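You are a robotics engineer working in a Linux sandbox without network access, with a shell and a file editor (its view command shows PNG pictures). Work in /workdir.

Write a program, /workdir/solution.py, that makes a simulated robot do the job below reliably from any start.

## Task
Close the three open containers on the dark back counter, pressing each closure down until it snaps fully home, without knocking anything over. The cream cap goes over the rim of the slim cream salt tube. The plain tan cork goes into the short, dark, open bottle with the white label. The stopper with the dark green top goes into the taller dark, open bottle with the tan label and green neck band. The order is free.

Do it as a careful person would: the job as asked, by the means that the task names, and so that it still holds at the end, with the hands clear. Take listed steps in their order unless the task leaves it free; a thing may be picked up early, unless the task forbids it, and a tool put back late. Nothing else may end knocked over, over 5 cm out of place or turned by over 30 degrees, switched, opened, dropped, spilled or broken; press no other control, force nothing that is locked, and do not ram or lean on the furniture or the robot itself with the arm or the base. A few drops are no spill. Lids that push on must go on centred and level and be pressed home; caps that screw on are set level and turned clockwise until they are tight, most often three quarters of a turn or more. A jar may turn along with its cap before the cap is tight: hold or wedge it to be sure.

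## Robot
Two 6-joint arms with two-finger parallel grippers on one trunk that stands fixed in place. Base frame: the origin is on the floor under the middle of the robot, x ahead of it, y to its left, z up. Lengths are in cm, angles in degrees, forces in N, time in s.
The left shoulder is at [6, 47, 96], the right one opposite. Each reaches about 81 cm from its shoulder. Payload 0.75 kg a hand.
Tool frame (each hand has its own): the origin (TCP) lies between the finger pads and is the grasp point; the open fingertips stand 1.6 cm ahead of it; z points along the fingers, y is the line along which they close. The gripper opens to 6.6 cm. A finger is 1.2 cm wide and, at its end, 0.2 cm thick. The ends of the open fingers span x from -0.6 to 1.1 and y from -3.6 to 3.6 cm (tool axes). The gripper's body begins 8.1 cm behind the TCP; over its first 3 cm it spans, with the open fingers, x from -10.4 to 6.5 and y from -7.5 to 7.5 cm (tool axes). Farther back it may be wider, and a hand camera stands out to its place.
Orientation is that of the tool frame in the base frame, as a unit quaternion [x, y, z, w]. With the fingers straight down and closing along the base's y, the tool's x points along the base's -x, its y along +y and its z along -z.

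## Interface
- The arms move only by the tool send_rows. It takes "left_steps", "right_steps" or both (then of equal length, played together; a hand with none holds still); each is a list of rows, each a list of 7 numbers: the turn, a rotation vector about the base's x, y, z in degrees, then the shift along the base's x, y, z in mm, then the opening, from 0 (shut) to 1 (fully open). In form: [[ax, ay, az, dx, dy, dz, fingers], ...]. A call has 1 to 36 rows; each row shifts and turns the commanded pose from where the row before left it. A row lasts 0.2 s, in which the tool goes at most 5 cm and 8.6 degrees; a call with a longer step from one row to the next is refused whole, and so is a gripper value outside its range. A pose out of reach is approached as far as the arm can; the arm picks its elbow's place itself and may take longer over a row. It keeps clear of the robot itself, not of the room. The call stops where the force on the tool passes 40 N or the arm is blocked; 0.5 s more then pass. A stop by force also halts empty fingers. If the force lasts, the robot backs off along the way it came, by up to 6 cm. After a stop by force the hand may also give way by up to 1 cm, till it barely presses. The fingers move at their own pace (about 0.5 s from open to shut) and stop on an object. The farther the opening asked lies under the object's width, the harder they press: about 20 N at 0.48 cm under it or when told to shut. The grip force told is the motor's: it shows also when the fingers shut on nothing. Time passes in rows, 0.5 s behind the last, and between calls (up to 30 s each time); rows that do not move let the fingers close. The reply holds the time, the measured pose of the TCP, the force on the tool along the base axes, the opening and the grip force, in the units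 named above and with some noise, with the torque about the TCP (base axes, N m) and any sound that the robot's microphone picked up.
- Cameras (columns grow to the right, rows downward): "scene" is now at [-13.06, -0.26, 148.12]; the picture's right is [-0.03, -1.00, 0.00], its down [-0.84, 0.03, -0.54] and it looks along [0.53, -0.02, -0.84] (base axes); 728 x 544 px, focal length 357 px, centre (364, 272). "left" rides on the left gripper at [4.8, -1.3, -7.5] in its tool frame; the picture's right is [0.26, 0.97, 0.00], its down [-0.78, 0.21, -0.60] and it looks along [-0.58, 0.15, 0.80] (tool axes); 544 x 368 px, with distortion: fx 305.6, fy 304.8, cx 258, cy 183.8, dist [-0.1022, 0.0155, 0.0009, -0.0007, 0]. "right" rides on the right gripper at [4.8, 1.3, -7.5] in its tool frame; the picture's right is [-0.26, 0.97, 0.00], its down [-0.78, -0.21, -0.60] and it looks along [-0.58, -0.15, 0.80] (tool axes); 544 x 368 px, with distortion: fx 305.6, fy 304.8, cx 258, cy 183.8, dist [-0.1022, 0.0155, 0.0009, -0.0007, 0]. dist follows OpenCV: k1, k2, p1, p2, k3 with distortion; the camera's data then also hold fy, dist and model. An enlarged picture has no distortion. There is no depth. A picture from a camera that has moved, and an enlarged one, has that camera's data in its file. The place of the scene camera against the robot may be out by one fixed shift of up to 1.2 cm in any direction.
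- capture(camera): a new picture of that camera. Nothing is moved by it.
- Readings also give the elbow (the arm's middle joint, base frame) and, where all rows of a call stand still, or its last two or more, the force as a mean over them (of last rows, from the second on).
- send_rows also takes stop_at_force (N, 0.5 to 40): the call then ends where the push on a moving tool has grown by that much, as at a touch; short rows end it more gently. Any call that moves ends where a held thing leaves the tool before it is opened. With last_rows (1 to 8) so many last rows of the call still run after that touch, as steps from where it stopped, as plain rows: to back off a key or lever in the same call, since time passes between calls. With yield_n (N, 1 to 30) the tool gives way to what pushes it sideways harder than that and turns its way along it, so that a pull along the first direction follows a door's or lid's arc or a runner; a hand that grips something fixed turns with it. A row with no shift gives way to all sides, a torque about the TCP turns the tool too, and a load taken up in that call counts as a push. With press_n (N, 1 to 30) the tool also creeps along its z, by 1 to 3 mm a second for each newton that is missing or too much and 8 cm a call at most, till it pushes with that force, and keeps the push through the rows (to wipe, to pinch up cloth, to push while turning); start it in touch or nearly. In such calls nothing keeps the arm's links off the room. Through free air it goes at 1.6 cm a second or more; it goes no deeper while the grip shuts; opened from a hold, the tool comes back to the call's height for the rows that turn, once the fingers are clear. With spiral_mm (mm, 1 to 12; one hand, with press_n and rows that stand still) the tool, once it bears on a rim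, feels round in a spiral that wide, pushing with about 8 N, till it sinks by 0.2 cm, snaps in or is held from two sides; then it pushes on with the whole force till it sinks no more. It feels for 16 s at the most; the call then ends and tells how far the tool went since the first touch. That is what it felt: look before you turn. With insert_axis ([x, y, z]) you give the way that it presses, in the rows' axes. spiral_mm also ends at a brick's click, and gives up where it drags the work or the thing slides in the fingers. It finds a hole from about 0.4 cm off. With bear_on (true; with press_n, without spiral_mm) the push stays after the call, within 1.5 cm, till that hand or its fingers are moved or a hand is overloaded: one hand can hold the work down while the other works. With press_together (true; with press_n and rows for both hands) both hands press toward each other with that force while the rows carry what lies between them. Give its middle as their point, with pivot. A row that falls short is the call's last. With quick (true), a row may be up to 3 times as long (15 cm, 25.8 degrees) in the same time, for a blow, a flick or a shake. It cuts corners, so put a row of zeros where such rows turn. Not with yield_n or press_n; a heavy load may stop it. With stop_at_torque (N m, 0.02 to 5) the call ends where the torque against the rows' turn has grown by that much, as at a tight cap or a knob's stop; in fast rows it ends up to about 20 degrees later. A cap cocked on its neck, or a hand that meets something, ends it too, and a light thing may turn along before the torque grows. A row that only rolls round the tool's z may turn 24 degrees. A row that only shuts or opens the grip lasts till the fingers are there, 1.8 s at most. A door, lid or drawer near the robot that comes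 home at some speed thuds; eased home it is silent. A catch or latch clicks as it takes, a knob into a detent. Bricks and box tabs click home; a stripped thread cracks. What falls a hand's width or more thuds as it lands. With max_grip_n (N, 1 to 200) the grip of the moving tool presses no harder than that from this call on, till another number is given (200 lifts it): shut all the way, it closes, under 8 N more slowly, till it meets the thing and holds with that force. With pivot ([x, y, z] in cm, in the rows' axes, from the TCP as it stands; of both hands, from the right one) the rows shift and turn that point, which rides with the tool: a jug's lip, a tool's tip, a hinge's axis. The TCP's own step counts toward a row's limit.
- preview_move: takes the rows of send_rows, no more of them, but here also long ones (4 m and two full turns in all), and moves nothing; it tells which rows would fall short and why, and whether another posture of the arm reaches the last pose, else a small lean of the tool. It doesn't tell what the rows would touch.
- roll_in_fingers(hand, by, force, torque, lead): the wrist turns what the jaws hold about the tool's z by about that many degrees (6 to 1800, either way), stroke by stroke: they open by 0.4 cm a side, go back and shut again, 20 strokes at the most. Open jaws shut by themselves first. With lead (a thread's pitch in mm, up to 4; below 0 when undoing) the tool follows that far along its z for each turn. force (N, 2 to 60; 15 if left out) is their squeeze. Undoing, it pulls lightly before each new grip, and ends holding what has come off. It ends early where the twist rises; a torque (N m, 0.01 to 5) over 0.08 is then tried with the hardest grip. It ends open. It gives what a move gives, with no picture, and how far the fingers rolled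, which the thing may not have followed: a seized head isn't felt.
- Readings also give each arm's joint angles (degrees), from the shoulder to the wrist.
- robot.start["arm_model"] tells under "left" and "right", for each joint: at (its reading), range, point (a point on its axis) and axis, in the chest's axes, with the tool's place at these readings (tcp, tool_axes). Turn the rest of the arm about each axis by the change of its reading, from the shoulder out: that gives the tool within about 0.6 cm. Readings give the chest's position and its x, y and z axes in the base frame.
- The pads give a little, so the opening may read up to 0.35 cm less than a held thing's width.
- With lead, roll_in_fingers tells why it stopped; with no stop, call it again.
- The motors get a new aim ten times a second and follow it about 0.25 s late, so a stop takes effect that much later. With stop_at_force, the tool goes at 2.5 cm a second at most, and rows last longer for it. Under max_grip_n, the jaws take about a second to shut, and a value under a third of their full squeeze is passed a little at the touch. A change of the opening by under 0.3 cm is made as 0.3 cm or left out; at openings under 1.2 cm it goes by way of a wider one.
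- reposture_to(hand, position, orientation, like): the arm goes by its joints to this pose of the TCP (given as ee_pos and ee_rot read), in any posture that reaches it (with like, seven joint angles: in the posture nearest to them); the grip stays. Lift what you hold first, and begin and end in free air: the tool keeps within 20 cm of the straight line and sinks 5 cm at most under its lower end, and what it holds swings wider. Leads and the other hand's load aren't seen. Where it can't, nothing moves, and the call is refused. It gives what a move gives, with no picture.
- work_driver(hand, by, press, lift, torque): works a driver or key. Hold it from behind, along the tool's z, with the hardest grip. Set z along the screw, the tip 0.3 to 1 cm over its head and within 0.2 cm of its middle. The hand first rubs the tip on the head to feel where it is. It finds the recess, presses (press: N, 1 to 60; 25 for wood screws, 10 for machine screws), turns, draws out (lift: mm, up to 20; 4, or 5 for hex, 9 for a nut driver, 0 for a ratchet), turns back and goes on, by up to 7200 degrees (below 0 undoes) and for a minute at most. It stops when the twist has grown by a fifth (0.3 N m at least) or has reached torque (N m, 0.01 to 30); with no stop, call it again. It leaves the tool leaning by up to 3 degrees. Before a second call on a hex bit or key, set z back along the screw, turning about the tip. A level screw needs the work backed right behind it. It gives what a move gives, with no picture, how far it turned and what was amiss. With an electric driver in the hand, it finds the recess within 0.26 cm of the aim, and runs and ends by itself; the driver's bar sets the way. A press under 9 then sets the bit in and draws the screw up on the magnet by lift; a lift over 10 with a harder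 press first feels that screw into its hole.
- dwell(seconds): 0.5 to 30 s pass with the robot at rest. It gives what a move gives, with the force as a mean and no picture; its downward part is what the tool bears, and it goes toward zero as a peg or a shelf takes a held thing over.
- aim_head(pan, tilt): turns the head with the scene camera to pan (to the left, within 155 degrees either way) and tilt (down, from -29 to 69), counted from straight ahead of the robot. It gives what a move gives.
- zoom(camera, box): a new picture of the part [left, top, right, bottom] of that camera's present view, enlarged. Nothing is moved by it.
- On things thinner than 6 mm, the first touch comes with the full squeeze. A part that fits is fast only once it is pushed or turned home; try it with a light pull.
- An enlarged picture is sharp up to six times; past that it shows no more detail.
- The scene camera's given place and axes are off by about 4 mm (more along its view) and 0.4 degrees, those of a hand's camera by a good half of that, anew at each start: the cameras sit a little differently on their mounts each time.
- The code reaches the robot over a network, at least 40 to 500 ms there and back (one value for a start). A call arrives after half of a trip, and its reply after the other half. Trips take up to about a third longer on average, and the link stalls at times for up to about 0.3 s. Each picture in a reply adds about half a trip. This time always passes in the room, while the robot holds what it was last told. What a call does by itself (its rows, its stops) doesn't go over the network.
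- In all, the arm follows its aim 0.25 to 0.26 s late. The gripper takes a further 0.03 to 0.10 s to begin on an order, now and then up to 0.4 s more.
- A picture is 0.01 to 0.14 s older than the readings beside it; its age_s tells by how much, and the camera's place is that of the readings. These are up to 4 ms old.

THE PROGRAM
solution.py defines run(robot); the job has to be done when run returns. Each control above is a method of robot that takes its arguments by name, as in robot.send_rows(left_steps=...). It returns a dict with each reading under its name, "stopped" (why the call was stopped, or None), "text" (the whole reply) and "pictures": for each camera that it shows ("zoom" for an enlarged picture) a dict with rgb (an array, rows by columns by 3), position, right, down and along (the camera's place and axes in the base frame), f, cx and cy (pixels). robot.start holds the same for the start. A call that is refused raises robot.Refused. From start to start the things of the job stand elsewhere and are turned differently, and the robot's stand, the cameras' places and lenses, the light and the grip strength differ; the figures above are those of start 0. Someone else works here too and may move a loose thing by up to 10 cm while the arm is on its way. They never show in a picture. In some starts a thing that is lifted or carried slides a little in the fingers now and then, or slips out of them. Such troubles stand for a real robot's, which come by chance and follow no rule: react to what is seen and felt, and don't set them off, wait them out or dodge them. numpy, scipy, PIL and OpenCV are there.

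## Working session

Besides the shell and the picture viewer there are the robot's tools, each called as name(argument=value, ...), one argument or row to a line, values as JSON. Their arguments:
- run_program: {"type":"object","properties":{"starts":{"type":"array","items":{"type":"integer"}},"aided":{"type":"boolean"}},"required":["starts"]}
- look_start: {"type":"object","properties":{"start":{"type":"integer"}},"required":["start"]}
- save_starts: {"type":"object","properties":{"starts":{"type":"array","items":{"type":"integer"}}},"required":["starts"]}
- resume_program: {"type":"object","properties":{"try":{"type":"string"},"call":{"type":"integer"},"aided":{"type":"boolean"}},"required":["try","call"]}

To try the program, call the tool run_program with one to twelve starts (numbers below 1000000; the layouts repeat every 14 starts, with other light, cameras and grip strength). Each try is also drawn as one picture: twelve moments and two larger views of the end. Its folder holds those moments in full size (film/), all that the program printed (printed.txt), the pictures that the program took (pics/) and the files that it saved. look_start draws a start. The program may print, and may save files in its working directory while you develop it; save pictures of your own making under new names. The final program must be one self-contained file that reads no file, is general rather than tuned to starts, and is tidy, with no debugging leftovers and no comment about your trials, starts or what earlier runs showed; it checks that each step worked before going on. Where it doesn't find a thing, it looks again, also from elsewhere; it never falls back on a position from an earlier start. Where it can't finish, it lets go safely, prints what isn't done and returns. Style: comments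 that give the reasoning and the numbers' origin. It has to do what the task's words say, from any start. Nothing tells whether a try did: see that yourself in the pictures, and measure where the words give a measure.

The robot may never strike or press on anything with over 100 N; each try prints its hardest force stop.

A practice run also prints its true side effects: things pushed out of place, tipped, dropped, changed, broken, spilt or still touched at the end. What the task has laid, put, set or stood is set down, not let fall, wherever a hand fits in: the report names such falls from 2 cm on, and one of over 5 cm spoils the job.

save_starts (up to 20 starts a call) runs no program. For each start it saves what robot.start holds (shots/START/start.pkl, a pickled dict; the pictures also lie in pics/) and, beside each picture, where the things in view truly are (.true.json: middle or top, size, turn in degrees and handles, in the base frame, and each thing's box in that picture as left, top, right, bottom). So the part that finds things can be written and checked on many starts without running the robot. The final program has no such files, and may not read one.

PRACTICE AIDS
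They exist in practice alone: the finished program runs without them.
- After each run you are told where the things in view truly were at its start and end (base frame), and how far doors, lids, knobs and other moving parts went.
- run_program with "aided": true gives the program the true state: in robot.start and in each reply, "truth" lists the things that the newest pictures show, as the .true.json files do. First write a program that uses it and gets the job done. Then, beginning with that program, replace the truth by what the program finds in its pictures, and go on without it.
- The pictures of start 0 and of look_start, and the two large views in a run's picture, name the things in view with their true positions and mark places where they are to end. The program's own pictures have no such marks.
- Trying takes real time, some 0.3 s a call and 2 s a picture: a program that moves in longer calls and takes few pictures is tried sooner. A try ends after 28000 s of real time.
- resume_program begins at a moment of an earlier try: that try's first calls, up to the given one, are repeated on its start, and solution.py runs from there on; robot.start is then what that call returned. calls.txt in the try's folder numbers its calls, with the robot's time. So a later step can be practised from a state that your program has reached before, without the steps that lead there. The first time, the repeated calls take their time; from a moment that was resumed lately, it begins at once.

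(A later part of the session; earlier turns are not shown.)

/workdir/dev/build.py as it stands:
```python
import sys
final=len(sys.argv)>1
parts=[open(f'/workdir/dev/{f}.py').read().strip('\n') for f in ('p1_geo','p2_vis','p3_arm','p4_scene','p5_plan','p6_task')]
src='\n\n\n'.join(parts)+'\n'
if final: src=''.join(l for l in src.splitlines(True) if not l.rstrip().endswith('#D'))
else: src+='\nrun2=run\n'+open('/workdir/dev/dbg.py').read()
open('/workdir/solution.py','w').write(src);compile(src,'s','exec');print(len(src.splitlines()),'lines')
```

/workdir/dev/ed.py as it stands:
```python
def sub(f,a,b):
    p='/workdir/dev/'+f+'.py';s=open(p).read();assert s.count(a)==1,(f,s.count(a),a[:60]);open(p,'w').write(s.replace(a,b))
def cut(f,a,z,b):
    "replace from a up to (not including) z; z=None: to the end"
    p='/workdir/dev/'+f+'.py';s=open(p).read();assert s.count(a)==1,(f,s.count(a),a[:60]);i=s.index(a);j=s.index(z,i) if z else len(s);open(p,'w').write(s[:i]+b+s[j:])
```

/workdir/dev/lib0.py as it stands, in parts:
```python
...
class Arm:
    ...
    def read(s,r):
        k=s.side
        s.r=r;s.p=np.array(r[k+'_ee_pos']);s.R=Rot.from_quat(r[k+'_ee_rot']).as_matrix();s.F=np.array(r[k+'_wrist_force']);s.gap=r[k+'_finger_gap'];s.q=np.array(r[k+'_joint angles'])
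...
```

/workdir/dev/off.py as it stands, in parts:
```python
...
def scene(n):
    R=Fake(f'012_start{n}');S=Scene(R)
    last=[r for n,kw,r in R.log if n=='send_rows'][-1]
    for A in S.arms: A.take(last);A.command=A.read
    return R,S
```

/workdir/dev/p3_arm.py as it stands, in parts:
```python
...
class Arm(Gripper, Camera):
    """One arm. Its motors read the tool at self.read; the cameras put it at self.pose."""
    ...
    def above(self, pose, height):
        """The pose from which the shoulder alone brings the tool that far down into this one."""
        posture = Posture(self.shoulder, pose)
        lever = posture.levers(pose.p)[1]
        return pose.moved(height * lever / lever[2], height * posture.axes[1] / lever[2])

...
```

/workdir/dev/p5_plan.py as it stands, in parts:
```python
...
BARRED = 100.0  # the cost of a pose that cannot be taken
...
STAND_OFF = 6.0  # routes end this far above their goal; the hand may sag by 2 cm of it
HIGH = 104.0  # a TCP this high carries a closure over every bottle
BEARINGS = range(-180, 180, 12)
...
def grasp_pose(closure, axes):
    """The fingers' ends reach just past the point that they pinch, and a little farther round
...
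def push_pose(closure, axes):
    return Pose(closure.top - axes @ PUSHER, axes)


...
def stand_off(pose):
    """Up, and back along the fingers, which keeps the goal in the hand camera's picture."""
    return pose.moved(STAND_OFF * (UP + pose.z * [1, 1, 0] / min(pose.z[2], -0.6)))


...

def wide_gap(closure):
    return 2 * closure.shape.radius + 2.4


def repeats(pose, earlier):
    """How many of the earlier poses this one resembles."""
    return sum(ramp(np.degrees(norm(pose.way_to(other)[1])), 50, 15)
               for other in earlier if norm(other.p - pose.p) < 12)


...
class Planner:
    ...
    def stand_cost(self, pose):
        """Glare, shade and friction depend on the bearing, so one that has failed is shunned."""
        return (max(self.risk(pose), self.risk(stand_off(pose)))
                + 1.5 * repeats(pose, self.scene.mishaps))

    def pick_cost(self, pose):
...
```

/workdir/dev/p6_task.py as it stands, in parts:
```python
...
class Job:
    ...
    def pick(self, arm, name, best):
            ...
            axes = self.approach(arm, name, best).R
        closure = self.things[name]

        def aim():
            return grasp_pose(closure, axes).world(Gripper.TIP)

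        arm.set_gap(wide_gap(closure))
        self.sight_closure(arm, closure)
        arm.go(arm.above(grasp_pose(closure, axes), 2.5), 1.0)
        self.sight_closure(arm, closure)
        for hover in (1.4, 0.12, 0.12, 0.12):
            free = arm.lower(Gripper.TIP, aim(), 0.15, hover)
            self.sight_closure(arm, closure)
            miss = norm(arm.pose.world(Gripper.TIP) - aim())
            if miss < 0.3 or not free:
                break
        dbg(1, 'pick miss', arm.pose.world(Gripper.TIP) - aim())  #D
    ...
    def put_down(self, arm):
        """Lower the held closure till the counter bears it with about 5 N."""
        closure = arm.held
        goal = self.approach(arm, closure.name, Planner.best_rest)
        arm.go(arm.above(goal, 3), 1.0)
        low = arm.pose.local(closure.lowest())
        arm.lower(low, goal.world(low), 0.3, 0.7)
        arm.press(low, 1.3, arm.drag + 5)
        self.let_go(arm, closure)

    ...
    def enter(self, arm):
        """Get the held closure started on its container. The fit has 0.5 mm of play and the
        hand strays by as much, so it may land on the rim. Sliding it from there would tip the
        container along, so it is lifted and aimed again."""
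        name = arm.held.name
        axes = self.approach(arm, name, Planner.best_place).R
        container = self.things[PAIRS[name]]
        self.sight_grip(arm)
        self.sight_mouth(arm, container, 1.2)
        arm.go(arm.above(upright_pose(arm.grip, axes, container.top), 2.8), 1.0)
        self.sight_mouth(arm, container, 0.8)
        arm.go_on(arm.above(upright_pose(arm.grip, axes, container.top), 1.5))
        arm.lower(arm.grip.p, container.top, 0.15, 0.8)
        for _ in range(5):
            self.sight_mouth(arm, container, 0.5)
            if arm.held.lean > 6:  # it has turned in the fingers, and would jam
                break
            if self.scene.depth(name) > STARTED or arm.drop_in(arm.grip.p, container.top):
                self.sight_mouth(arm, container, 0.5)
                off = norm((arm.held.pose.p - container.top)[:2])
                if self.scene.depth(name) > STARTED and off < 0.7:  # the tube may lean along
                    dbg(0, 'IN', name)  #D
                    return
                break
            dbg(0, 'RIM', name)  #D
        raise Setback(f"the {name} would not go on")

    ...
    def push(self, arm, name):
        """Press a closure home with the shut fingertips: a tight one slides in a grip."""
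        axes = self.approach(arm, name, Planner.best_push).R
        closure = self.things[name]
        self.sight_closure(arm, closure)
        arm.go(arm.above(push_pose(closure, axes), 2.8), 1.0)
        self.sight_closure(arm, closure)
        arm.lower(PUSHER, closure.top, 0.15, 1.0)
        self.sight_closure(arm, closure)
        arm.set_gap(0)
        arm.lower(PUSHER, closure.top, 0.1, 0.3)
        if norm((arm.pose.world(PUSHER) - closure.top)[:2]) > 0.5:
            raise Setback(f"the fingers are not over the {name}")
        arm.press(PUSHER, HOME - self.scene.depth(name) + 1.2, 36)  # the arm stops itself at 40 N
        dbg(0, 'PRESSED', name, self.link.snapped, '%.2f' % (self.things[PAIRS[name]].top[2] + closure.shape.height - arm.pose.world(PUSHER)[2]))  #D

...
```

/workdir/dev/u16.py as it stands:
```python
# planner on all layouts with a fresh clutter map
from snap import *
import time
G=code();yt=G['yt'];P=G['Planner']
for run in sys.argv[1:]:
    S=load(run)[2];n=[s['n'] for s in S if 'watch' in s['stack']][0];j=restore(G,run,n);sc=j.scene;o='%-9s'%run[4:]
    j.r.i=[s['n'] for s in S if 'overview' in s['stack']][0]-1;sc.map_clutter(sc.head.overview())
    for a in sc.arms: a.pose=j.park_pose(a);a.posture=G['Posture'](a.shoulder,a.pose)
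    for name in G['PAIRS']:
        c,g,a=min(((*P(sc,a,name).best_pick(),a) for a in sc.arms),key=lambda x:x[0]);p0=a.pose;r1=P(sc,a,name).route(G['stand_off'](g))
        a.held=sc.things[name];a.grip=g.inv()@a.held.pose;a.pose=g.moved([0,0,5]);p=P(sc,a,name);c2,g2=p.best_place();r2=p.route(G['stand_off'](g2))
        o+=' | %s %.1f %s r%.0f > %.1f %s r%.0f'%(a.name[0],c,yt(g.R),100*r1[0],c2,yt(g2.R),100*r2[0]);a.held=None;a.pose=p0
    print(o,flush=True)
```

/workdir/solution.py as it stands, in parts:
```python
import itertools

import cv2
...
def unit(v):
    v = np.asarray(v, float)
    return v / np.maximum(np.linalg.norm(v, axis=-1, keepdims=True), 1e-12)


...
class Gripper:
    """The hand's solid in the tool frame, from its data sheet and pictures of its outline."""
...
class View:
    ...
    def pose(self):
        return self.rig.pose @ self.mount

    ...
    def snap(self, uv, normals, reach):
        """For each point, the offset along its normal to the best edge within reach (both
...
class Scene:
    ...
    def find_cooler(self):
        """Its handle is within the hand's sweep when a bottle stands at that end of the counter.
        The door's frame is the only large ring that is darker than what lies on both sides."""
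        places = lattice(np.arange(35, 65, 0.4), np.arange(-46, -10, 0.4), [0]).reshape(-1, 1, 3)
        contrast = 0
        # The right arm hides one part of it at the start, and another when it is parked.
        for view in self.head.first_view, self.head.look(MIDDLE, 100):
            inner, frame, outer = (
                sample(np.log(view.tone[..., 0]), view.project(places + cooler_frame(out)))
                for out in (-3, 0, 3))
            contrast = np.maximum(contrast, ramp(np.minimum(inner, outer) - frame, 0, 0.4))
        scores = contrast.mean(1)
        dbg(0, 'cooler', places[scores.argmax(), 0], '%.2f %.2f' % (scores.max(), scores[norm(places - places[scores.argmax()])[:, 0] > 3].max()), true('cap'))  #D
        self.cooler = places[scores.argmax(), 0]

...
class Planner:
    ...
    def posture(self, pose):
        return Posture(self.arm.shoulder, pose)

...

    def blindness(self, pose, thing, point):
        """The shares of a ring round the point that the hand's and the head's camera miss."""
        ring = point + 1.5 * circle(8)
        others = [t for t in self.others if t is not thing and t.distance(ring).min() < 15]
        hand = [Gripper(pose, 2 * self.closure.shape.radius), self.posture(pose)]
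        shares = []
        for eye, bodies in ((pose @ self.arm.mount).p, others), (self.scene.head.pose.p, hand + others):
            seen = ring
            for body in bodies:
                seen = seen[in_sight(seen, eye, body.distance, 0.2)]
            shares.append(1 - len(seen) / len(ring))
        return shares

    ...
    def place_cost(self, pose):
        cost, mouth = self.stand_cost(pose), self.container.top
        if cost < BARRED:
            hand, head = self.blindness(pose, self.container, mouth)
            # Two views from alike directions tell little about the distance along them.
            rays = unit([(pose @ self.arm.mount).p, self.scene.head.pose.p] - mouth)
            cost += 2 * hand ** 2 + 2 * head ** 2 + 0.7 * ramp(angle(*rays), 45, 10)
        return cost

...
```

```bash
cd /workdir/dev && R="024_start1008 024_start1009 021_start142 024_start1011 021_start144 019_start5 024_start1014 019_start7 024_start1016 019_start9 024_start1018 019_start11 024_start1020 024_start1021"; python3 u16.py $R > /tmp/a.txt 2>&1; python3 - <<'E'
from ed import *
sub('p5_plan','''def wide_gap(closure):
    return 2 * closure.shape.radius + 2.4
''','''def wide_gap(closure):
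    """The fingers come down on a slant of up to 30 degrees, and deeper round a lying closure."""
    return Arm.OPEN if closure.lying else 2 * closure.shape.radius + 2.4
''')
sub('p5_plan','''        return (max(self.risk(pose), self.risk(stand_off(pose)))
                + 1.5 * repeats(pose, self.scene.mishaps))
''','''        if (risk := self.risk(pose)) < BARRED:
            risk = max(risk, self.risk(self.arm.above(pose, FINAL)), self.risk(stand_off(pose)))
        return risk + 1.5 * repeats(pose, self.scene.mishaps)
''')
sub('p5_plan','''HIGH = 104.0''','''FINAL = 2.7  # the last stretch, in short steps, begins this high: just over that sag
HIGH = 104.0''')
sub('p6_task','arm.above(grasp_pose(closure, axes), 2.5)','arm.above(grasp_pose(closure, axes), FINAL)')
sub('p6_task','arm.above(goal, 3)','arm.above(goal, FINAL)')
sub('p6_task','container.top), 2.8)','container.top), FINAL)')
sub('p6_task','push_pose(closure, axes), 2.8)','push_pose(closure, axes), FINAL)')
sub('p5_plan','FINAL = 2.7','FINAL = 2.8')
E
python3 build.py; python3 u16.py $R > /tmp/b.txt 2>&1; paste -d'\n' /tmp/a.txt /tmp/b.txt | uniq
```

```text
1908 lines
start1008 | l 2.9 -72/20 r8 > 2.9 -84/20 r11 | r 2.8 -24/10 r10 > 2.6 96/10 r21 | r 5.1 84/30 r15 > 3.8 72/30 r9
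start1008 | l 3.0 -60/20 r7 > 2.9 -84/20 r10 | r 3.2 0/20 r9 > 2.7 48/20 r12 | r 5.1 84/30 r15 > 3.8 72/30 r9
start1009 | l 3.3 12/20 r9 > 2.7 -60/20 r18 | r 2.7 60/10 r15 > 2.5 96/10 r20 | l 3.7 -48/20 r8 > 3.6 -96/20 r9
start1009 | l 3.3 12/20 r9 > 2.7 -60/20 r18 | r 2.7 60/10 r15 > 2.5 96/10 r20 | l 4.8 -36/20 r8 > 3.6 -96/20 r9
start142  | l 3.5 -60/10 r8 > 2.9 -60/10 r9 | l 3.9 -12/30 r9 > 3.3 -84/30 r10 | l 4.0 0/10 r8 > 3.4 -132/10 r11
start142  | l 3.5 -60/10 r8 > 2.9 -60/10 r9 | l 3.9 -12/30 r9 > 3.3 -84/30 r10 | l 4.3 36/10 r11 > 3.4 -132/10 r15
start1011 | l 4.5 60/20 r20 > 2.7 -120/20 r28 | r 4.8 0/30 r8 > 3.8 24/30 r13 | r 4.1 0/20 r9 > 3.4 84/20 r19
start1011 | l 4.5 60/20 r20 > 2.7 -120/20 r28 | r 4.8 0/30 r8 > 3.8 24/30 r13 | r 4.4 0/20 r9 > 3.4 84/20 r19
start144  | l 3.6 60/20 r13 > 2.7 -60/20 r22 | l 6.3 -24/40 r10 > 4.4 -72/40 r12 | l 3.9 -36/20 r9 > 3.3 -84/20 r9
start144  | l 3.6 60/20 r13 > 2.7 -60/20 r22 | l 6.3 -24/40 r10 > 4.4 -72/40 r12 | l 4.5 0/20 r9 > 3.3 -84/20 r12
start5    | l 3.2 36/10 r10 > 2.4 -60/10 r16 | r 3.2 48/10 r11 > 3.0 12/10 r15 | l 3.4 -72/20 r8 > 3.3 -84/20 r6
start5    | l 3.3 36/10 r10 > 2.4 -60/10 r16 | r 3.2 48/10 r11 > 3.0 12/10 r15 | l 3.6 -60/20 r7 > 3.3 -84/20 r6
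start1014 | l 2.8 -108/10 r14 > 2.4 -120/10 r10 | r 3.5 -168/10 r26 > 2.4 60/10 r26 | r 5.5 132/20 r14 > 3.2 132/20 r19
start1014 | l 2.8 -108/10 r14 > 2.4 -120/10 r10 | r 3.5 -180/20 r36 > 2.5 72/20 r27 | r 5.5 132/20 r14 > 3.2 132/20 r19
start7    | l 5.4 156/10 r31 > 2.3 -120/10 r30 | r 2.8 48/10 r10 > 2.6 60/10 r10 | r 5.5 132/20 r13 > 3.2 132/20 r15
start1016 | l 7.9 72/20 r24 > 2.7 -60/20 r47 | r 4.2 144/10 r32 > 2.5 72/10 r43 | l 3.3 -108/20 r11 > 3.1 -168/20 r9
start9    | l 2.5 -72/10 r8 > 2.4 -60/10 r8 | r 4.2 36/20 r7 > 3.9 -36/20 r11 | r 7.4 108/30 r19 > 3.2 132/30 r23
start1018 | l 3.6 36/20 r12 > 2.8 -60/20 r18 | r 4.0 -72/20 r22 > 2.5 72/20 r32 | r 5.7 0/30 r10 > 5.5 -84/30 r14
start1018 | l 3.8 48/20 r11 > 2.8 -60/20 r17 | r 4.0 -72/20 r22 > 2.5 72/20 r32 | r 5.7 0/30 r10 > 5.5 -84/30 r14
start11   | l 4.9 84/30 r21 > 3.1 -72/30 r30 | l 5.2 -108/40 r11 > 4.1 -96/40 r13 | l 3.9 -48/20 r10 > 3.3 -84/20 r8
start11   | l 4.9 84/30 r21 > 3.1 -72/30 r30 | l 5.6 -108/40 r11 > 4.1 -96/40 r13 | l 4.0 -36/20 r9 > 3.3 -84/20 r8
start1020 | l 6.4 48/30 r17 > 3.2 -72/30 r39 | r 7.1 -24/30 r17 > 3.0 60/30 r57 | r 4.4 0/20 r11 > 3.5 180/20 r32
start1021 | l 3.9 -24/10 r7 > 2.7 -72/10 r12 | l 7.1 0/40 r11 > 3.8 -108/40 r22 | l 6.0 12/30 r9 > 3.8 -84/30 r27
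start1021 | l 4.6 -24/10 r7 > 2.7 -72/10 r12 | l 7.1 0/40 r11 > 3.8 -108/40 r22 | l 6.0 12/30 r9 > 3.8 -84/30 r27
```

```bash
cd /workdir/dev && python3 - <<'E'
from ed import *
sub('p1_geo','import itertools\n','''"""Close the salt tube and the two open bottles on the back counter.

The closures fit to half a millimetre, while the arms' readings are centimetres and degrees off.
So the known profiles of the six things are fitted to the pictures, and each hand is placed by
what its own camera and the head's show of them. For each closure, the hand and the bearing with
the most room are chosen; it is picked up, lowered onto its container and pressed till it is
heard to snap. After each such step, whether it worked or not, the hands draw back, the counter
is looked over, and the next step follows from what is seen.

Lengths are in cm and forces in N, in the base frame unless another is named.
"""

import itertools
''')
sub('p5_plan','''        hand = [Gripper(pose, 2 * self.closure.shape.radius), self.posture(pose)]
        shares = []
        for eye, bodies in ((pose @ self.arm.mount).p, others), (self.scene.head.pose.p, hand + others):
''','''        hand = [Gripper(pose, 2 * self.closure.shape.radius), self.posture(pose)]
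        shares = []
        for eye, bodies in zip(self.eyes(pose), (others, hand + others)):
''')
sub('p5_plan','''    def blindness(self''','''    def eyes(self, pose):
        return np.array([(pose @ self.arm.mount).p, self.scene.head.pose.p])

    def blindness(self''')
sub('p5_plan','unit([(pose @ self.arm.mount).p, self.scene.head.pose.p] - mouth)','unit(self.eyes(pose) - mouth)')
sub('p4_scene','hides one part of it at the start, and another when it is parked','hides one part of it before it is parked, and another after')
E
python3 build.py final; cd ..; awk 'length>100{print FILENAME":"FNR": "length}' solution.py; grep -n -i -E 'dbg|shot\(|ROBOT|truth|open\(|pickle|trial|\bstart[s ]|#D|imwrite' solution.py | cut -c1-130
python3 - <<'E'
import ast,re,collections
s=open('/workdir/solution.py').read();t=ast.parse(s)
used=collections.Counter()
for n in ast.walk(t):
    if isinstance(n,ast.Name) and isinstance(n.ctx,ast.Load): used[n.id]+=1
    if isinstance(n,ast.Attribute) and isinstance(n.ctx,ast.Load): used[n.attr]+=1
d={n.name for n in ast.walk(t) if isinstance(n,(ast.FunctionDef,ast.ClassDef))}|{n.id for n in ast.walk(t) if isinstance(n,ast.Name) and isinstance(n.ctx,ast.Store)}|{n.attr for n in ast.walk(t) if isinstance(n,ast.Attribute) and isinstance(n.ctx,ast.Store)}
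print('unused',[x for x in d if not used[x]])
import builtins,symtable
top=symtable.symtable(s,'s','exec');g={x.get_name() for x in top.get_symbols() if x.is_assigned() or x.is_imported()}
def walk(tb):
    for x in tb.get_symbols():
        if x.is_global() and x.get_name() not in g and not hasattr(builtins,x.get_name()): print('undefined',tb.get_name(),x.get_name())
    for c in tb.get_children(): walk(c)
walk(top)
for f in ast.walk(t):
    if isinstance(f,ast.FunctionDef):
        L={n.id for n in ast.walk(f) if isinstance(n,ast.Name) and isinstance(n.ctx,ast.Load)}
        S={n.id for n in ast.walk(f) if isinstance(n,ast.Name) and isinstance(n.ctx,ast.Store)}|{a.arg for a in f.args.args}
        if S-L-{'_','self'}: print(f.name,S-L-{'_','self'})
E
```

```text
1836 lines
344:# The robot's own deck, as far out as the arm's controller keeps the hand from it.
626:# ------------------------------------------------------------------- robot
633:    """The robot's controls, with refusals as setbacks and an ear for a snap in any reply."""
635:    def __init__(self, robot):
636:        self.robot, self.start = robot, robot.start
641:            reply = getattr(self.robot, control)(**arguments)
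642:        except self.robot.Refused as refusal:
734:        or the wall, which may run right along the robot's side, 60 cm from its middle."""
937:        start = self.pose.world(point)
1496:    def __init__(self, robot):
1497:        self.link = Link(robot)
1515:    def still_open(self):
1810:        while names := [name for name in self.still_open() if rounds[name] > 0]:
1820:        for name in self.still_open():
1825:        if not self.still_open():
1829:def run(robot):
1831:        job = Job(robot)
unused ['_', '__matmul__']
undefined top self
undefined top self
standing {'name'}
edges {'eye'}
patches {'eye'}
```

```bash
cd /workdir/dev && cp ../solution.py final_a.py && md5sum ../solution.py
```

```text
b248e2ec24aa339c48b183e7b7ce312c  ../solution.py
```

run_program(
  starts=[2004,2006,2007,2009,2011,2013,2015],
)

```text
start 2004: the program ran to its end; ended at 304 s after 308 calls; force stops 0; side effects: none; picture: runs/029_start2004/film.png
truly, at the start (base frame, cm): salt tube middle [38.8, 9.7, 78.4], turned -39.0 degrees; gin bottle middle [33.4, 28.0, 82.1], turned 57.0 degrees; gin bottle middle [41.6, -2.8, 84.5], turned 65.0 degrees; syrup bottle cap middle [46.0, -14.0, 94.6], turned -98.0 degrees; tall ribbed glass middle [47.0, 27.6, 80.2], turned -46.0 degrees; gin bottle stopper middle [32.0, 0.0, 75.5], turned -90.0 degrees; gin bottle stopper middle [31.0, 16.0, 75.5], turned -90.0 degrees; ribbed glass middle [47.0, 36.0, 78.4], turned -57.0 degrees; salt tube cap middle [33.0, 8.0, 75.0], turned -90.0 degrees; syrup bottle middle [46.0, -14.0, 84.6], turned -98.0 degrees; ribbed glass middle [55.5, 26.4, 78.4], turned -2.0 degrees; tall ribbed glass middle [55.5, 34.8, 80.2], turned -13.0 degrees; ribbed glass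 middle [55.5, 18.1, 78.4], turned 9.0 degrees; ribbed glass middle [47.0, 44.0, 78.4], turned -68.0 degrees; vermouth bottle cap middle [53.5, -30.6, 106.2], turned -97.0 degrees; tall ribbed glass middle [64.0, 17.4, 80.2], turned 64.0 degrees
truly, at the end (base frame, cm): salt tube middle [38.6, 9.8, 78.4], turned -39.0 degrees; gin bottle middle [33.4, 28.0, 82.1], turned 57.0 degrees; gin bottle middle [41.6, -2.8, 84.5], turned 65.0 degrees; gin bottle stopper middle [33.4, 28.0, 90.1], turned -101.0 degrees; wine cooler door middle [45.8, -40.1, 97.5], turned to 0.0 degrees (shut 0.0, open 88.0); syrup bottle cap middle [46.0, -14.0, 94.6], turned -98.0 degrees; vermouth bottle cap middle [53.5, -30.6, 106.2], turned -97.0 degrees; salt tube cap middle [38.6, 9.8, 82.1], turned 114.0 degrees; gin bottle stopper middle [41.6, -2.8, 95.0], turned -139.0 degrees; tall ribbed glass middle [47.0, 27.6, 80.2], turned -46.0 degrees; ribbed glass middle [47.0, 36.0, 78.4], turned -57.0 degrees; vermouth bottle middle [53.5, -30.6, 92.7], turned -97.0 degrees; syrup bottle middle [46.0, -14.0, 84.6], turned -98.0 degrees; ribbed glass middle [47.0, 44.0, 78.4], turned -68.0 degrees; ball scoop middle [58.4, -36.4, 122.3], turned -145.0 degrees; tall ribbed glass middle [55.5, 34.8, 80.2], turned -13.0 degrees
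truly, parts that move: wine cooler door turns from 0 (shut) to 88 (open) degrees: 0 at the start, 0 to 0 on the way, 0 at the end; middle drawer slides from 0 (shut) to 360 (open) mm: 0 at the start, 0 to 0 on the way, 0 at the end
All three closures have snapped home.

start 2006: the program ran to its end; ended at 443 s after 382 calls; force stops 0; side effects: none; picture: runs/029_start2006/film.png
truly, at the start (base frame, cm): salt tube middle [43.1, 1.5, 78.4], turned 103.0 degrees; gin bottle middle [33.5, 20.4, 82.1], turned 139.0 degrees; gin bottle middle [43.1, -8.6, 84.5], turned -175.0 degrees; syrup bottle cap middle [51.0, -19.0, 94.6], turned -98.0 degrees; gin bottle stopper middle [37.0, -5.0, 75.5], turned -90.0 degrees; salt tube cap middle [38.0, 3.0, 75.0], turned -90.0 degrees; gin bottle stopper middle [36.0, 11.0, 75.5], turned -90.0 degrees; tall ribbed glass middle [52.0, 22.6, 80.2], turned -46.0 degrees; syrup bottle middle [51.0, -19.0, 84.6], turned -98.0 degrees; ribbed glass middle [52.0, 31.0, 78.4], turned -57.0 degrees; ribbed glass middle [60.5, 13.1, 78.4], turned 9.0 degrees; ribbed glass middle [60.5, 21.4, 78.4], turned -2.0 degrees; vermouth bottle cap middle [58.5, -35.6, 106.2], turned -97.0 degrees; tall ribbed glass middle [60.5, 29.8, 80.2], turned -13.0 degrees; ribbed glass middle [52.0, 39.0, 78.4], turned -68.0 degrees
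truly, at the end (base frame, cm): salt tube middle [43.1, 1.4, 78.4], turned 103.0 degrees; gin bottle middle [33.5, 20.4, 82.1], turned 139.0 degrees; gin bottle middle [43.1, -8.6, 84.5], turned -175.0 degrees; gin bottle stopper middle [33.5, 20.4, 90.1], turned -105.0 degrees; gin bottle stopper middle [43.1, -8.6, 95.0], turned -135.0 degrees; syrup bottle cap middle [51.0, -19.0, 94.6], turned -98.0 degrees; wine cooler door middle [50.8, -45.1, 97.5], turned to 0.0 degrees (shut 0.0, open 88.0); vermouth bottle cap middle [58.5, -35.6, 106.2], turned -97.0 degrees; tall ribbed glass middle [52.0, 22.6, 80.2], turned -46.0 degrees; ribbed glass middle [52.0, 31.0, 78.4], turned -57.0 degrees; syrup bottle middle [51.0, -19.0, 84.6], turned -98.0 degrees; salt tube cap middle [43.1, 1.4, 82.1], turned -150.0 degrees; ribbed glass middle [52.0, 39.0, 78.4], turned -68.0 degrees; vermouth bottle middle [58.5, -35.6, 92.7], turned -97.0 degrees; tall ribbed glass middle [52.0, 47.5, 80.2], turned -79.0 degrees; tall ribbed glass middle [60.5, 29.8, 80.2], turned -13.0 degrees
truly, parts that move: wine cooler door turns from 0 (shut) to 88 (open) degrees: 0 at the start, 0 to 0 on the way, 0 at the end; middle drawer slides from 0 (shut) to 360 (open) mm: 0 at the start, 0 to 0 on the way, 0 at the end
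All three closures have snapped home.

start 2007: the program ran to its end; ended at 463 s after 321 calls; force stops 0; side effects: none; picture: runs/029_start2007/film.png
truly, at the start (base frame, cm): salt tube middle [42.9, 3.4, 78.4], turned 144.0 degrees; gin bottle middle [36.1, 27.7, 82.1], turned 44.0 degrees; gin bottle middle [40.7, -13.6, 84.5], turned 154.0 degrees; syrup bottle cap middle [51.0, -14.0, 94.6], turned -98.0 degrees; gin bottle stopper middle [37.0, 0.0, 75.5], turned -90.0 degrees; tall ribbed glass middle [52.0, 27.6, 80.2], turned -46.0 degrees; salt tube cap middle [38.0, 8.0, 75.0], turned -90.0 degrees; syrup bottle middle [51.0, -14.0, 84.6], turned -98.0 degrees; gin bottle stopper middle [36.0, 16.0, 75.5], turned -90.0 degrees; ribbed glass middle [52.0, 36.0, 78.4], turned -57.0 degrees; vermouth bottle cap middle [58.5, -30.6, 106.2], turned -97.0 degrees; tall ribbed glass middle [60.5, 34.8, 80.2], turned -13.0 degrees; ribbed glass middle [52.0, 44.0, 78.4], turned -68.0 degrees; ribbed glass middle [60.5, 26.4, 78.4], turned -2.0 degrees; ribbed glass middle [60.5, 18.1, 78.4], turned 9.0 degrees; wine cooler door middle [50.8, -40.1, 97.5], turned to 0.0 degrees (shut 0.0, open 88.0)
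truly, at the end (base frame, cm): salt tube middle [42.7, 3.5, 78.4], turned 144.0 degrees; gin bottle middle [36.1, 27.7, 82.1], turned 44.0 degrees; gin bottle middle [40.7, -13.6, 84.5], turned 154.0 degrees; gin bottle stopper middle [36.1, 27.7, 90.1], turned -69.0 degrees; gin bottle stopper middle [40.7, -13.6, 95.0], turned -66.0 degrees; wine cooler door middle [50.8, -40.1, 97.5], turned to 0.0 degrees (shut 0.0, open 88.0); syrup bottle cap middle [51.0, -14.0, 94.6], turned -98.0 degrees; vermouth bottle cap middle [58.5, -30.6, 106.2], turned -97.0 degrees; tall ribbed glass middle [52.0, 27.6, 80.2], turned -46.0 degrees; salt tube cap middle [42.7, 3.5, 82.1], turned -127.0 degrees; syrup bottle middle [51.0, -14.0, 84.6], turned -98.0 degrees; ribbed glass middle [52.0, 36.0, 78.4], turned -57.0 degrees; vermouth bottle middle [58.5, -30.6, 92.7], turned -97.0 degrees; white aperitif bottle cap middle [59.0, -45.8, 106.7], turned -106.0 degrees; ribbed glass middle [52.0, 44.0, 78.4], turned -68.0 degrees; ball scoop middle [63.4, -36.4, 122.3], turned -145.0 degrees
truly, parts that move: wine cooler door turns from 0 (shut) to 88 (open) degrees: 0 at the start, 0 to 0 on the way, 0 at the end; middle drawer slides from 0 (shut) to 360 (open) mm: 0 at the start, 0 to 0 on the way, 0 at the end
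All three closures have snapped home.

start 2009: the program ran to its end; ended at 515 s after 483 calls; force stops 0; side effects: none; picture: runs/029_start2009/film.png
truly, at the start (base frame, cm): salt tube middle [32.2, -1.2, 78.4], turned 178.0 degrees; gin bottle middle [32.5, 15.2, 82.1], turned -33.0 degrees; gin bottle middle [37.1, -23.8, 84.5], turned 47.0 degrees; syrup bottle cap middle [51.0, -24.0, 94.6], turned -98.0 degrees; gin bottle stopper middle [36.0, 6.0, 75.5], turned -90.0 degrees; tall ribbed glass middle [52.0, 17.6, 80.2], turned -46.0 degrees; gin bottle stopper middle [37.0, -10.0, 75.5], turned -90.0 degrees; syrup bottle middle [51.0, -24.0, 84.6], turned -98.0 degrees; salt tube cap middle [38.0, -2.0, 75.0], turned -90.0 degrees; ribbed glass middle [52.0, 26.0, 78.4], turned -57.0 degrees; ribbed glass middle [60.5, 8.1, 78.4], turned 9.0 degrees; ribbed glass middle [60.5, 16.4, 78.4], turned -2.0 degrees; tall ribbed glass middle [60.5, 24.8, 80.2], turned -13.0 degrees; ribbed glass middle [52.0, 34.0, 78.4], turned -68.0 degrees; wine cooler door middle [50.8, -50.1, 97.5], turned to 0.0 degrees (shut 0.0, open 88.0); vermouth bottle middle [58.5, -40.6, 92.7], turned -97.0 degrees
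truly, at the end (base frame, cm): salt tube middle [31.8, -1.5, 78.4], turned 178.0 degrees; gin bottle middle [32.5, 15.2, 82.1], turned -33.0 degrees; gin bottle middle [37.1, -23.8, 84.5], turned 47.0 degrees; gin bottle stopper middle [37.1, -23.8, 95.0], turned -75.0 degrees; gin bottle stopper middle [32.5, 15.2, 90.1], turned -66.0 degrees; syrup bottle cap middle [51.0, -24.0, 94.6], turned -98.0 degrees; salt tube cap middle [31.8, -1.5, 82.1], turned -55.0 degrees; wine cooler door middle [50.8, -50.1, 97.5], turned to 0.0 degrees (shut 0.0, open 88.0); vermouth bottle cap middle [58.5, -40.6, 106.2], turned -97.0 degrees; syrup bottle middle [51.0, -24.0, 84.6], turned -98.0 degrees; tall ribbed glass middle [52.0, 17.6, 80.2], turned -46.0 degrees; ribbed glass middle [52.0, 26.0, 78.4], turned -57.0 degrees; ribbed glass middle [52.0, 34.0, 78.4], turned -68.0 degrees; tall ribbed glass middle [52.0, 42.5, 80.2], turned -79.0 degrees; vermouth bottle middle [58.5, -40.6, 92.7], turned -97.0 degrees; tall ribbed glass middle [60.5, 24.8, 80.2], turned -13.0 degrees
truly, parts that move: wine cooler door turns from 0 (shut) to 88 (open) degrees: 0 at the start, 0 to 0 on the way, 0 at the end; middle drawer slides from 0 (shut) to 360 (open) mm: 0 at the start, 0 to 0 on the way, 0 at the end
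Setback: the cap would not go on
All three closures have snapped home.

start 2011: the program ran to its end; ended at 299 s after 315 calls; force stops 0; side effects: none; picture: runs/029_start2011/film.png
truly, at the start (base frame, cm): salt tube middle [37.6, -1.4, 78.4], turned -97.0 degrees; gin bottle middle [42.7, 21.7, 82.1], turned -38.0 degrees; gin bottle middle [45.7, -25.2, 84.5], turned -91.0 degrees; syrup bottle cap middle [56.0, -24.0, 94.6], turned -98.0 degrees; gin bottle stopper middle [41.0, 6.0, 75.5], turned -90.0 degrees; tall ribbed glass middle [57.0, 17.6, 80.2], turned -46.0 degrees; salt tube cap middle [43.0, -2.0, 75.0], turned -90.0 degrees; gin bottle stopper middle [42.0, -10.0, 75.5], turned -90.0 degrees; ribbed glass middle [57.0, 26.0, 78.4], turned -57.0 degrees; syrup bottle middle [56.0, -24.0, 84.6], turned -98.0 degrees; ribbed glass middle [57.0, 34.0, 78.4], turned -68.0 degrees; tall ribbed glass middle [65.5, 24.8, 80.2], turned -13.0 degrees; ribbed glass middle [65.5, 16.4, 78.4], turned -2.0 degrees; wine cooler door middle [55.8, -50.1, 97.5], turned to 0.0 degrees (shut 0.0, open 88.0); ribbed glass middle [65.5, 8.1, 78.4], turned 9.0 degrees; tall ribbed glass middle [57.0, 42.5, 80.2], turned -79.0 degrees
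truly, at the end (base frame, cm): salt tube middle [37.3, -1.6, 78.4], turned -97.0 degrees; gin bottle middle [42.7, 21.7, 82.1], turned -38.0 degrees; gin bottle middle [45.7, -25.2, 84.5], turned -90.0 degrees; gin bottle stopper middle [45.7, -25.2, 95.0], turned 174.0 degrees; gin bottle stopper middle [42.7, 21.7, 90.1], turned -89.0 degrees; syrup bottle cap middle [56.0, -24.0, 94.6], turned -98.0 degrees; salt tube cap middle [37.3, -1.6, 82.1], turned -68.0 degrees; wine cooler door middle [55.8, -50.1, 97.5], turned to 0.0 degrees (shut 0.0, open 88.0); syrup bottle middle [56.0, -24.0, 84.6], turned -98.0 degrees; tall ribbed glass middle [57.0, 17.6, 80.2], turned -46.0 degrees; ribbed glass middle [57.0, 26.0, 78.4], turned -57.0 degrees; vermouth bottle cap middle [63.5, -40.6, 106.2], turned -97.0 degrees; ribbed glass middle [57.0, 34.0, 78.4], turned -68.0 degrees; tall ribbed glass middle [57.0, 42.5, 80.2], turned -79.0 degrees
truly, parts that move: wine cooler door turns from 0 (shut) to 88 (open) degrees: 0 at the start, 0 to 0 on the way, 0 at the end; middle drawer slides from 0 (shut) to 360 (open) mm: 0 at the start, 0 to 0 on the way, 0 at the end
All three closures have snapped home.

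start 2013: the program ran to its end; ended at 313 s after 286 calls; force stops 0; side effects: none; picture: runs/029_start2013/film.png
truly, at the start (base frame, cm): salt tube middle [46.7, 5.3, 78.4], turned 84.0 degrees; gin bottle middle [30.9, 18.8, 82.1], turned 38.0 degrees; gin bottle middle [33.9, -11.1, 84.5], turned -177.0 degrees; syrup bottle cap middle [51.0, -19.0, 94.6], turned -98.0 degrees; gin bottle stopper middle [37.0, -5.0, 75.5], turned -90.0 degrees; salt tube cap middle [38.0, 3.0, 75.0], turned -90.0 degrees; gin bottle stopper middle [36.0, 11.0, 75.5], turned -90.0 degrees; tall ribbed glass middle [52.0, 22.6, 80.2], turned -46.0 degrees; syrup bottle middle [51.0, -19.0, 84.6], turned -98.0 degrees; ribbed glass middle [52.0, 31.0, 78.4], turned -57.0 degrees; ribbed glass middle [60.5, 13.1, 78.4], turned 9.0 degrees; ribbed glass middle [60.5, 21.4, 78.4], turned -2.0 degrees; tall ribbed glass middle [60.5, 29.8, 80.2], turned -13.0 degrees; vermouth bottle cap middle [58.5, -35.6, 106.2], turned -97.0 degrees; ribbed glass middle [52.0, 39.0, 78.4], turned -68.0 degrees
truly, at the end (base frame, cm): salt tube middle [46.7, 5.3, 78.4], turned 83.0 degrees; gin bottle middle [30.9, 18.8, 82.1], turned 38.0 degrees; gin bottle middle [33.9, -11.1, 84.5], turned -177.0 degrees; gin bottle stopper middle [30.9, 18.8, 90.1], turned 119.0 degrees; gin bottle stopper middle [33.9, -11.1, 95.0], turned -78.0 degrees; syrup bottle cap middle [51.0, -19.0, 94.6], turned -98.0 degrees; wine cooler door middle [50.8, -45.1, 97.5], turned to 0.0 degrees (shut 0.0, open 88.0); vermouth bottle cap middle [58.5, -35.6, 106.2], turned -97.0 degrees; tall ribbed glass middle [52.0, 22.6, 80.2], turned -46.0 degrees; salt tube cap middle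 [46.7, 5.3, 82.1], turned -126.0 degrees; syrup bottle middle [51.0, -19.0, 84.6], turned -98.0 degrees; ribbed glass middle [52.0, 31.0, 78.4], turned -57.0 degrees; ribbed glass middle [52.0, 39.0, 78.4], turned -68.0 degrees; vermouth bottle middle [58.5, -35.6, 92.7], turned -97.0 degrees; tall ribbed glass middle [52.0, 47.5, 80.2], turned -79.0 degrees; tall ribbed glass middle [60.5, 29.8, 80.2], turned -13.0 degrees
truly, parts that move: wine cooler door turns from 0 (shut) to 88 (open) degrees: 0 at the start, 0 to 0 on the way, 0 at the end; middle drawer slides from 0 (shut) to 360 (open) mm: 0 at the start, 0 to 0 on the way, 0 at the end
All three closures have snapped home.

start 2015: the program ran to its end; ended at 323 s after 317 calls; force stops 0; side effects: none; picture: runs/029_start2015/film.png
truly, at the start (base frame, cm): 
truly, at the end (base frame, cm): salt tube middle [35.0, 13.7, 78.4], turned 7.0 degrees; gin bottle middle [35.1, 28.7, 82.1], turned 100.0 degrees; gin bottle middle [38.5, -2.1, 84.5], turned -95.0 degrees; gin bottle stopper middle [35.1, 28.7, 90.1], turned -138.0 degrees; syrup bottle cap middle [46.0, -14.0, 94.6], turned -98.0 degrees; wine cooler door middle [45.8, -40.1, 97.5], turned to 0.0 degrees (shut 0.0, open 88.0); salt tube cap middle [35.0, 13.7, 82.1], turned -174.0 degrees; gin bottle stopper middle [38.5, -2.1, 95.0], turned -175.0 degrees; vermouth bottle cap middle [53.5, -30.6, 106.2], turned -97.0 degrees; tall ribbed glass middle [47.0, 27.6, 80.2], turned -46.0 degrees; vermouth bottle middle [53.5, -30.6, 92.7], turned -97.0 degrees; ribbed glass middle [47.0, 36.0, 78.4], turned -57.0 degrees; syrup bottle middle [46.0, -14.0, 84.6], turned -98.0 degrees; white aperitif bottle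 cap middle [54.0, -45.8, 106.7], turned -106.0 degrees; ribbed glass middle [47.0, 44.0, 78.4], turned -68.0 degrees; ball scoop middle [58.4, -36.4, 122.3], turned -145.0 degrees
truly, parts that move: wine cooler door turns from 0 (shut) to 88 (open) degrees: 0 at the start, 0 to 0 on the way, 0 at the end; middle drawer slides from 0 (shut) to 360 (open) mm: 0 at the start, 0 to 0 on the way, 0 at the end
All three closures have snapped home.
```

View /workdir/runs/029_start2009/film.png

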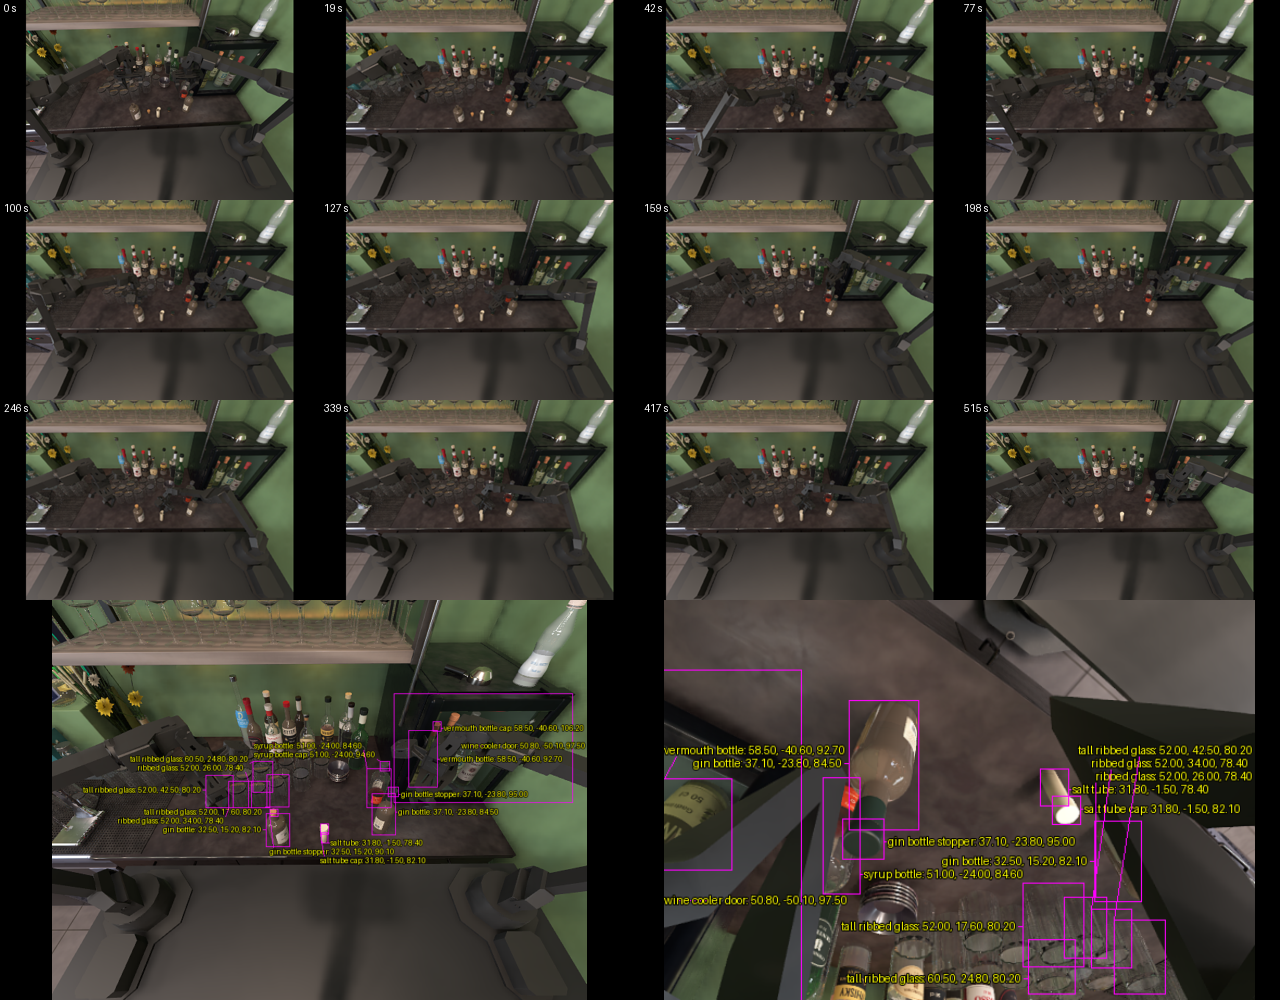

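```bash
cd /workdir; ls runs/029_start2009; ls runs/029_start2009/pics | tail -14; tail -14 runs/029_start2009/calls.txt | cut -c1-150; grep -c -i snap runs/029_*/calls.txt
```

```text
calls.txt
film
film.png
pics
printed.txt
solution.py
523_zoom.json
523_zoom.png
524_zoom.json
524_zoom.png
525_zoom.json
525_zoom.png
526_zoom.json
526_zoom.png
527_zoom.json
527_zoom.png
528_zoom.json
528_zoom.png
529_zoom.json
529_zoom.png
470 503.1 s send_rows
471 506.0 s send_rows
472 510.9 s send_rows
473 511.9 s send_rows
474 513.1 s send_rows
475 513.2 s zoom
476 513.4 s zoom
477 513.6 s zoom
478 513.8 s zoom
479 514.1 s zoom
480 514.5 s zoom
481 514.8 s zoom
482 515.0 s zoom
483 515.3 s zoom
runs/029_start2004/calls.txt:0
runs/029_start2006/calls.txt:0
runs/029_start2007/calls.txt:0
runs/029_start2009/calls.txt:0
runs/029_start2011/calls.txt:0
runs/029_start2013/calls.txt:0
runs/029_start2015/calls.txt:0
```

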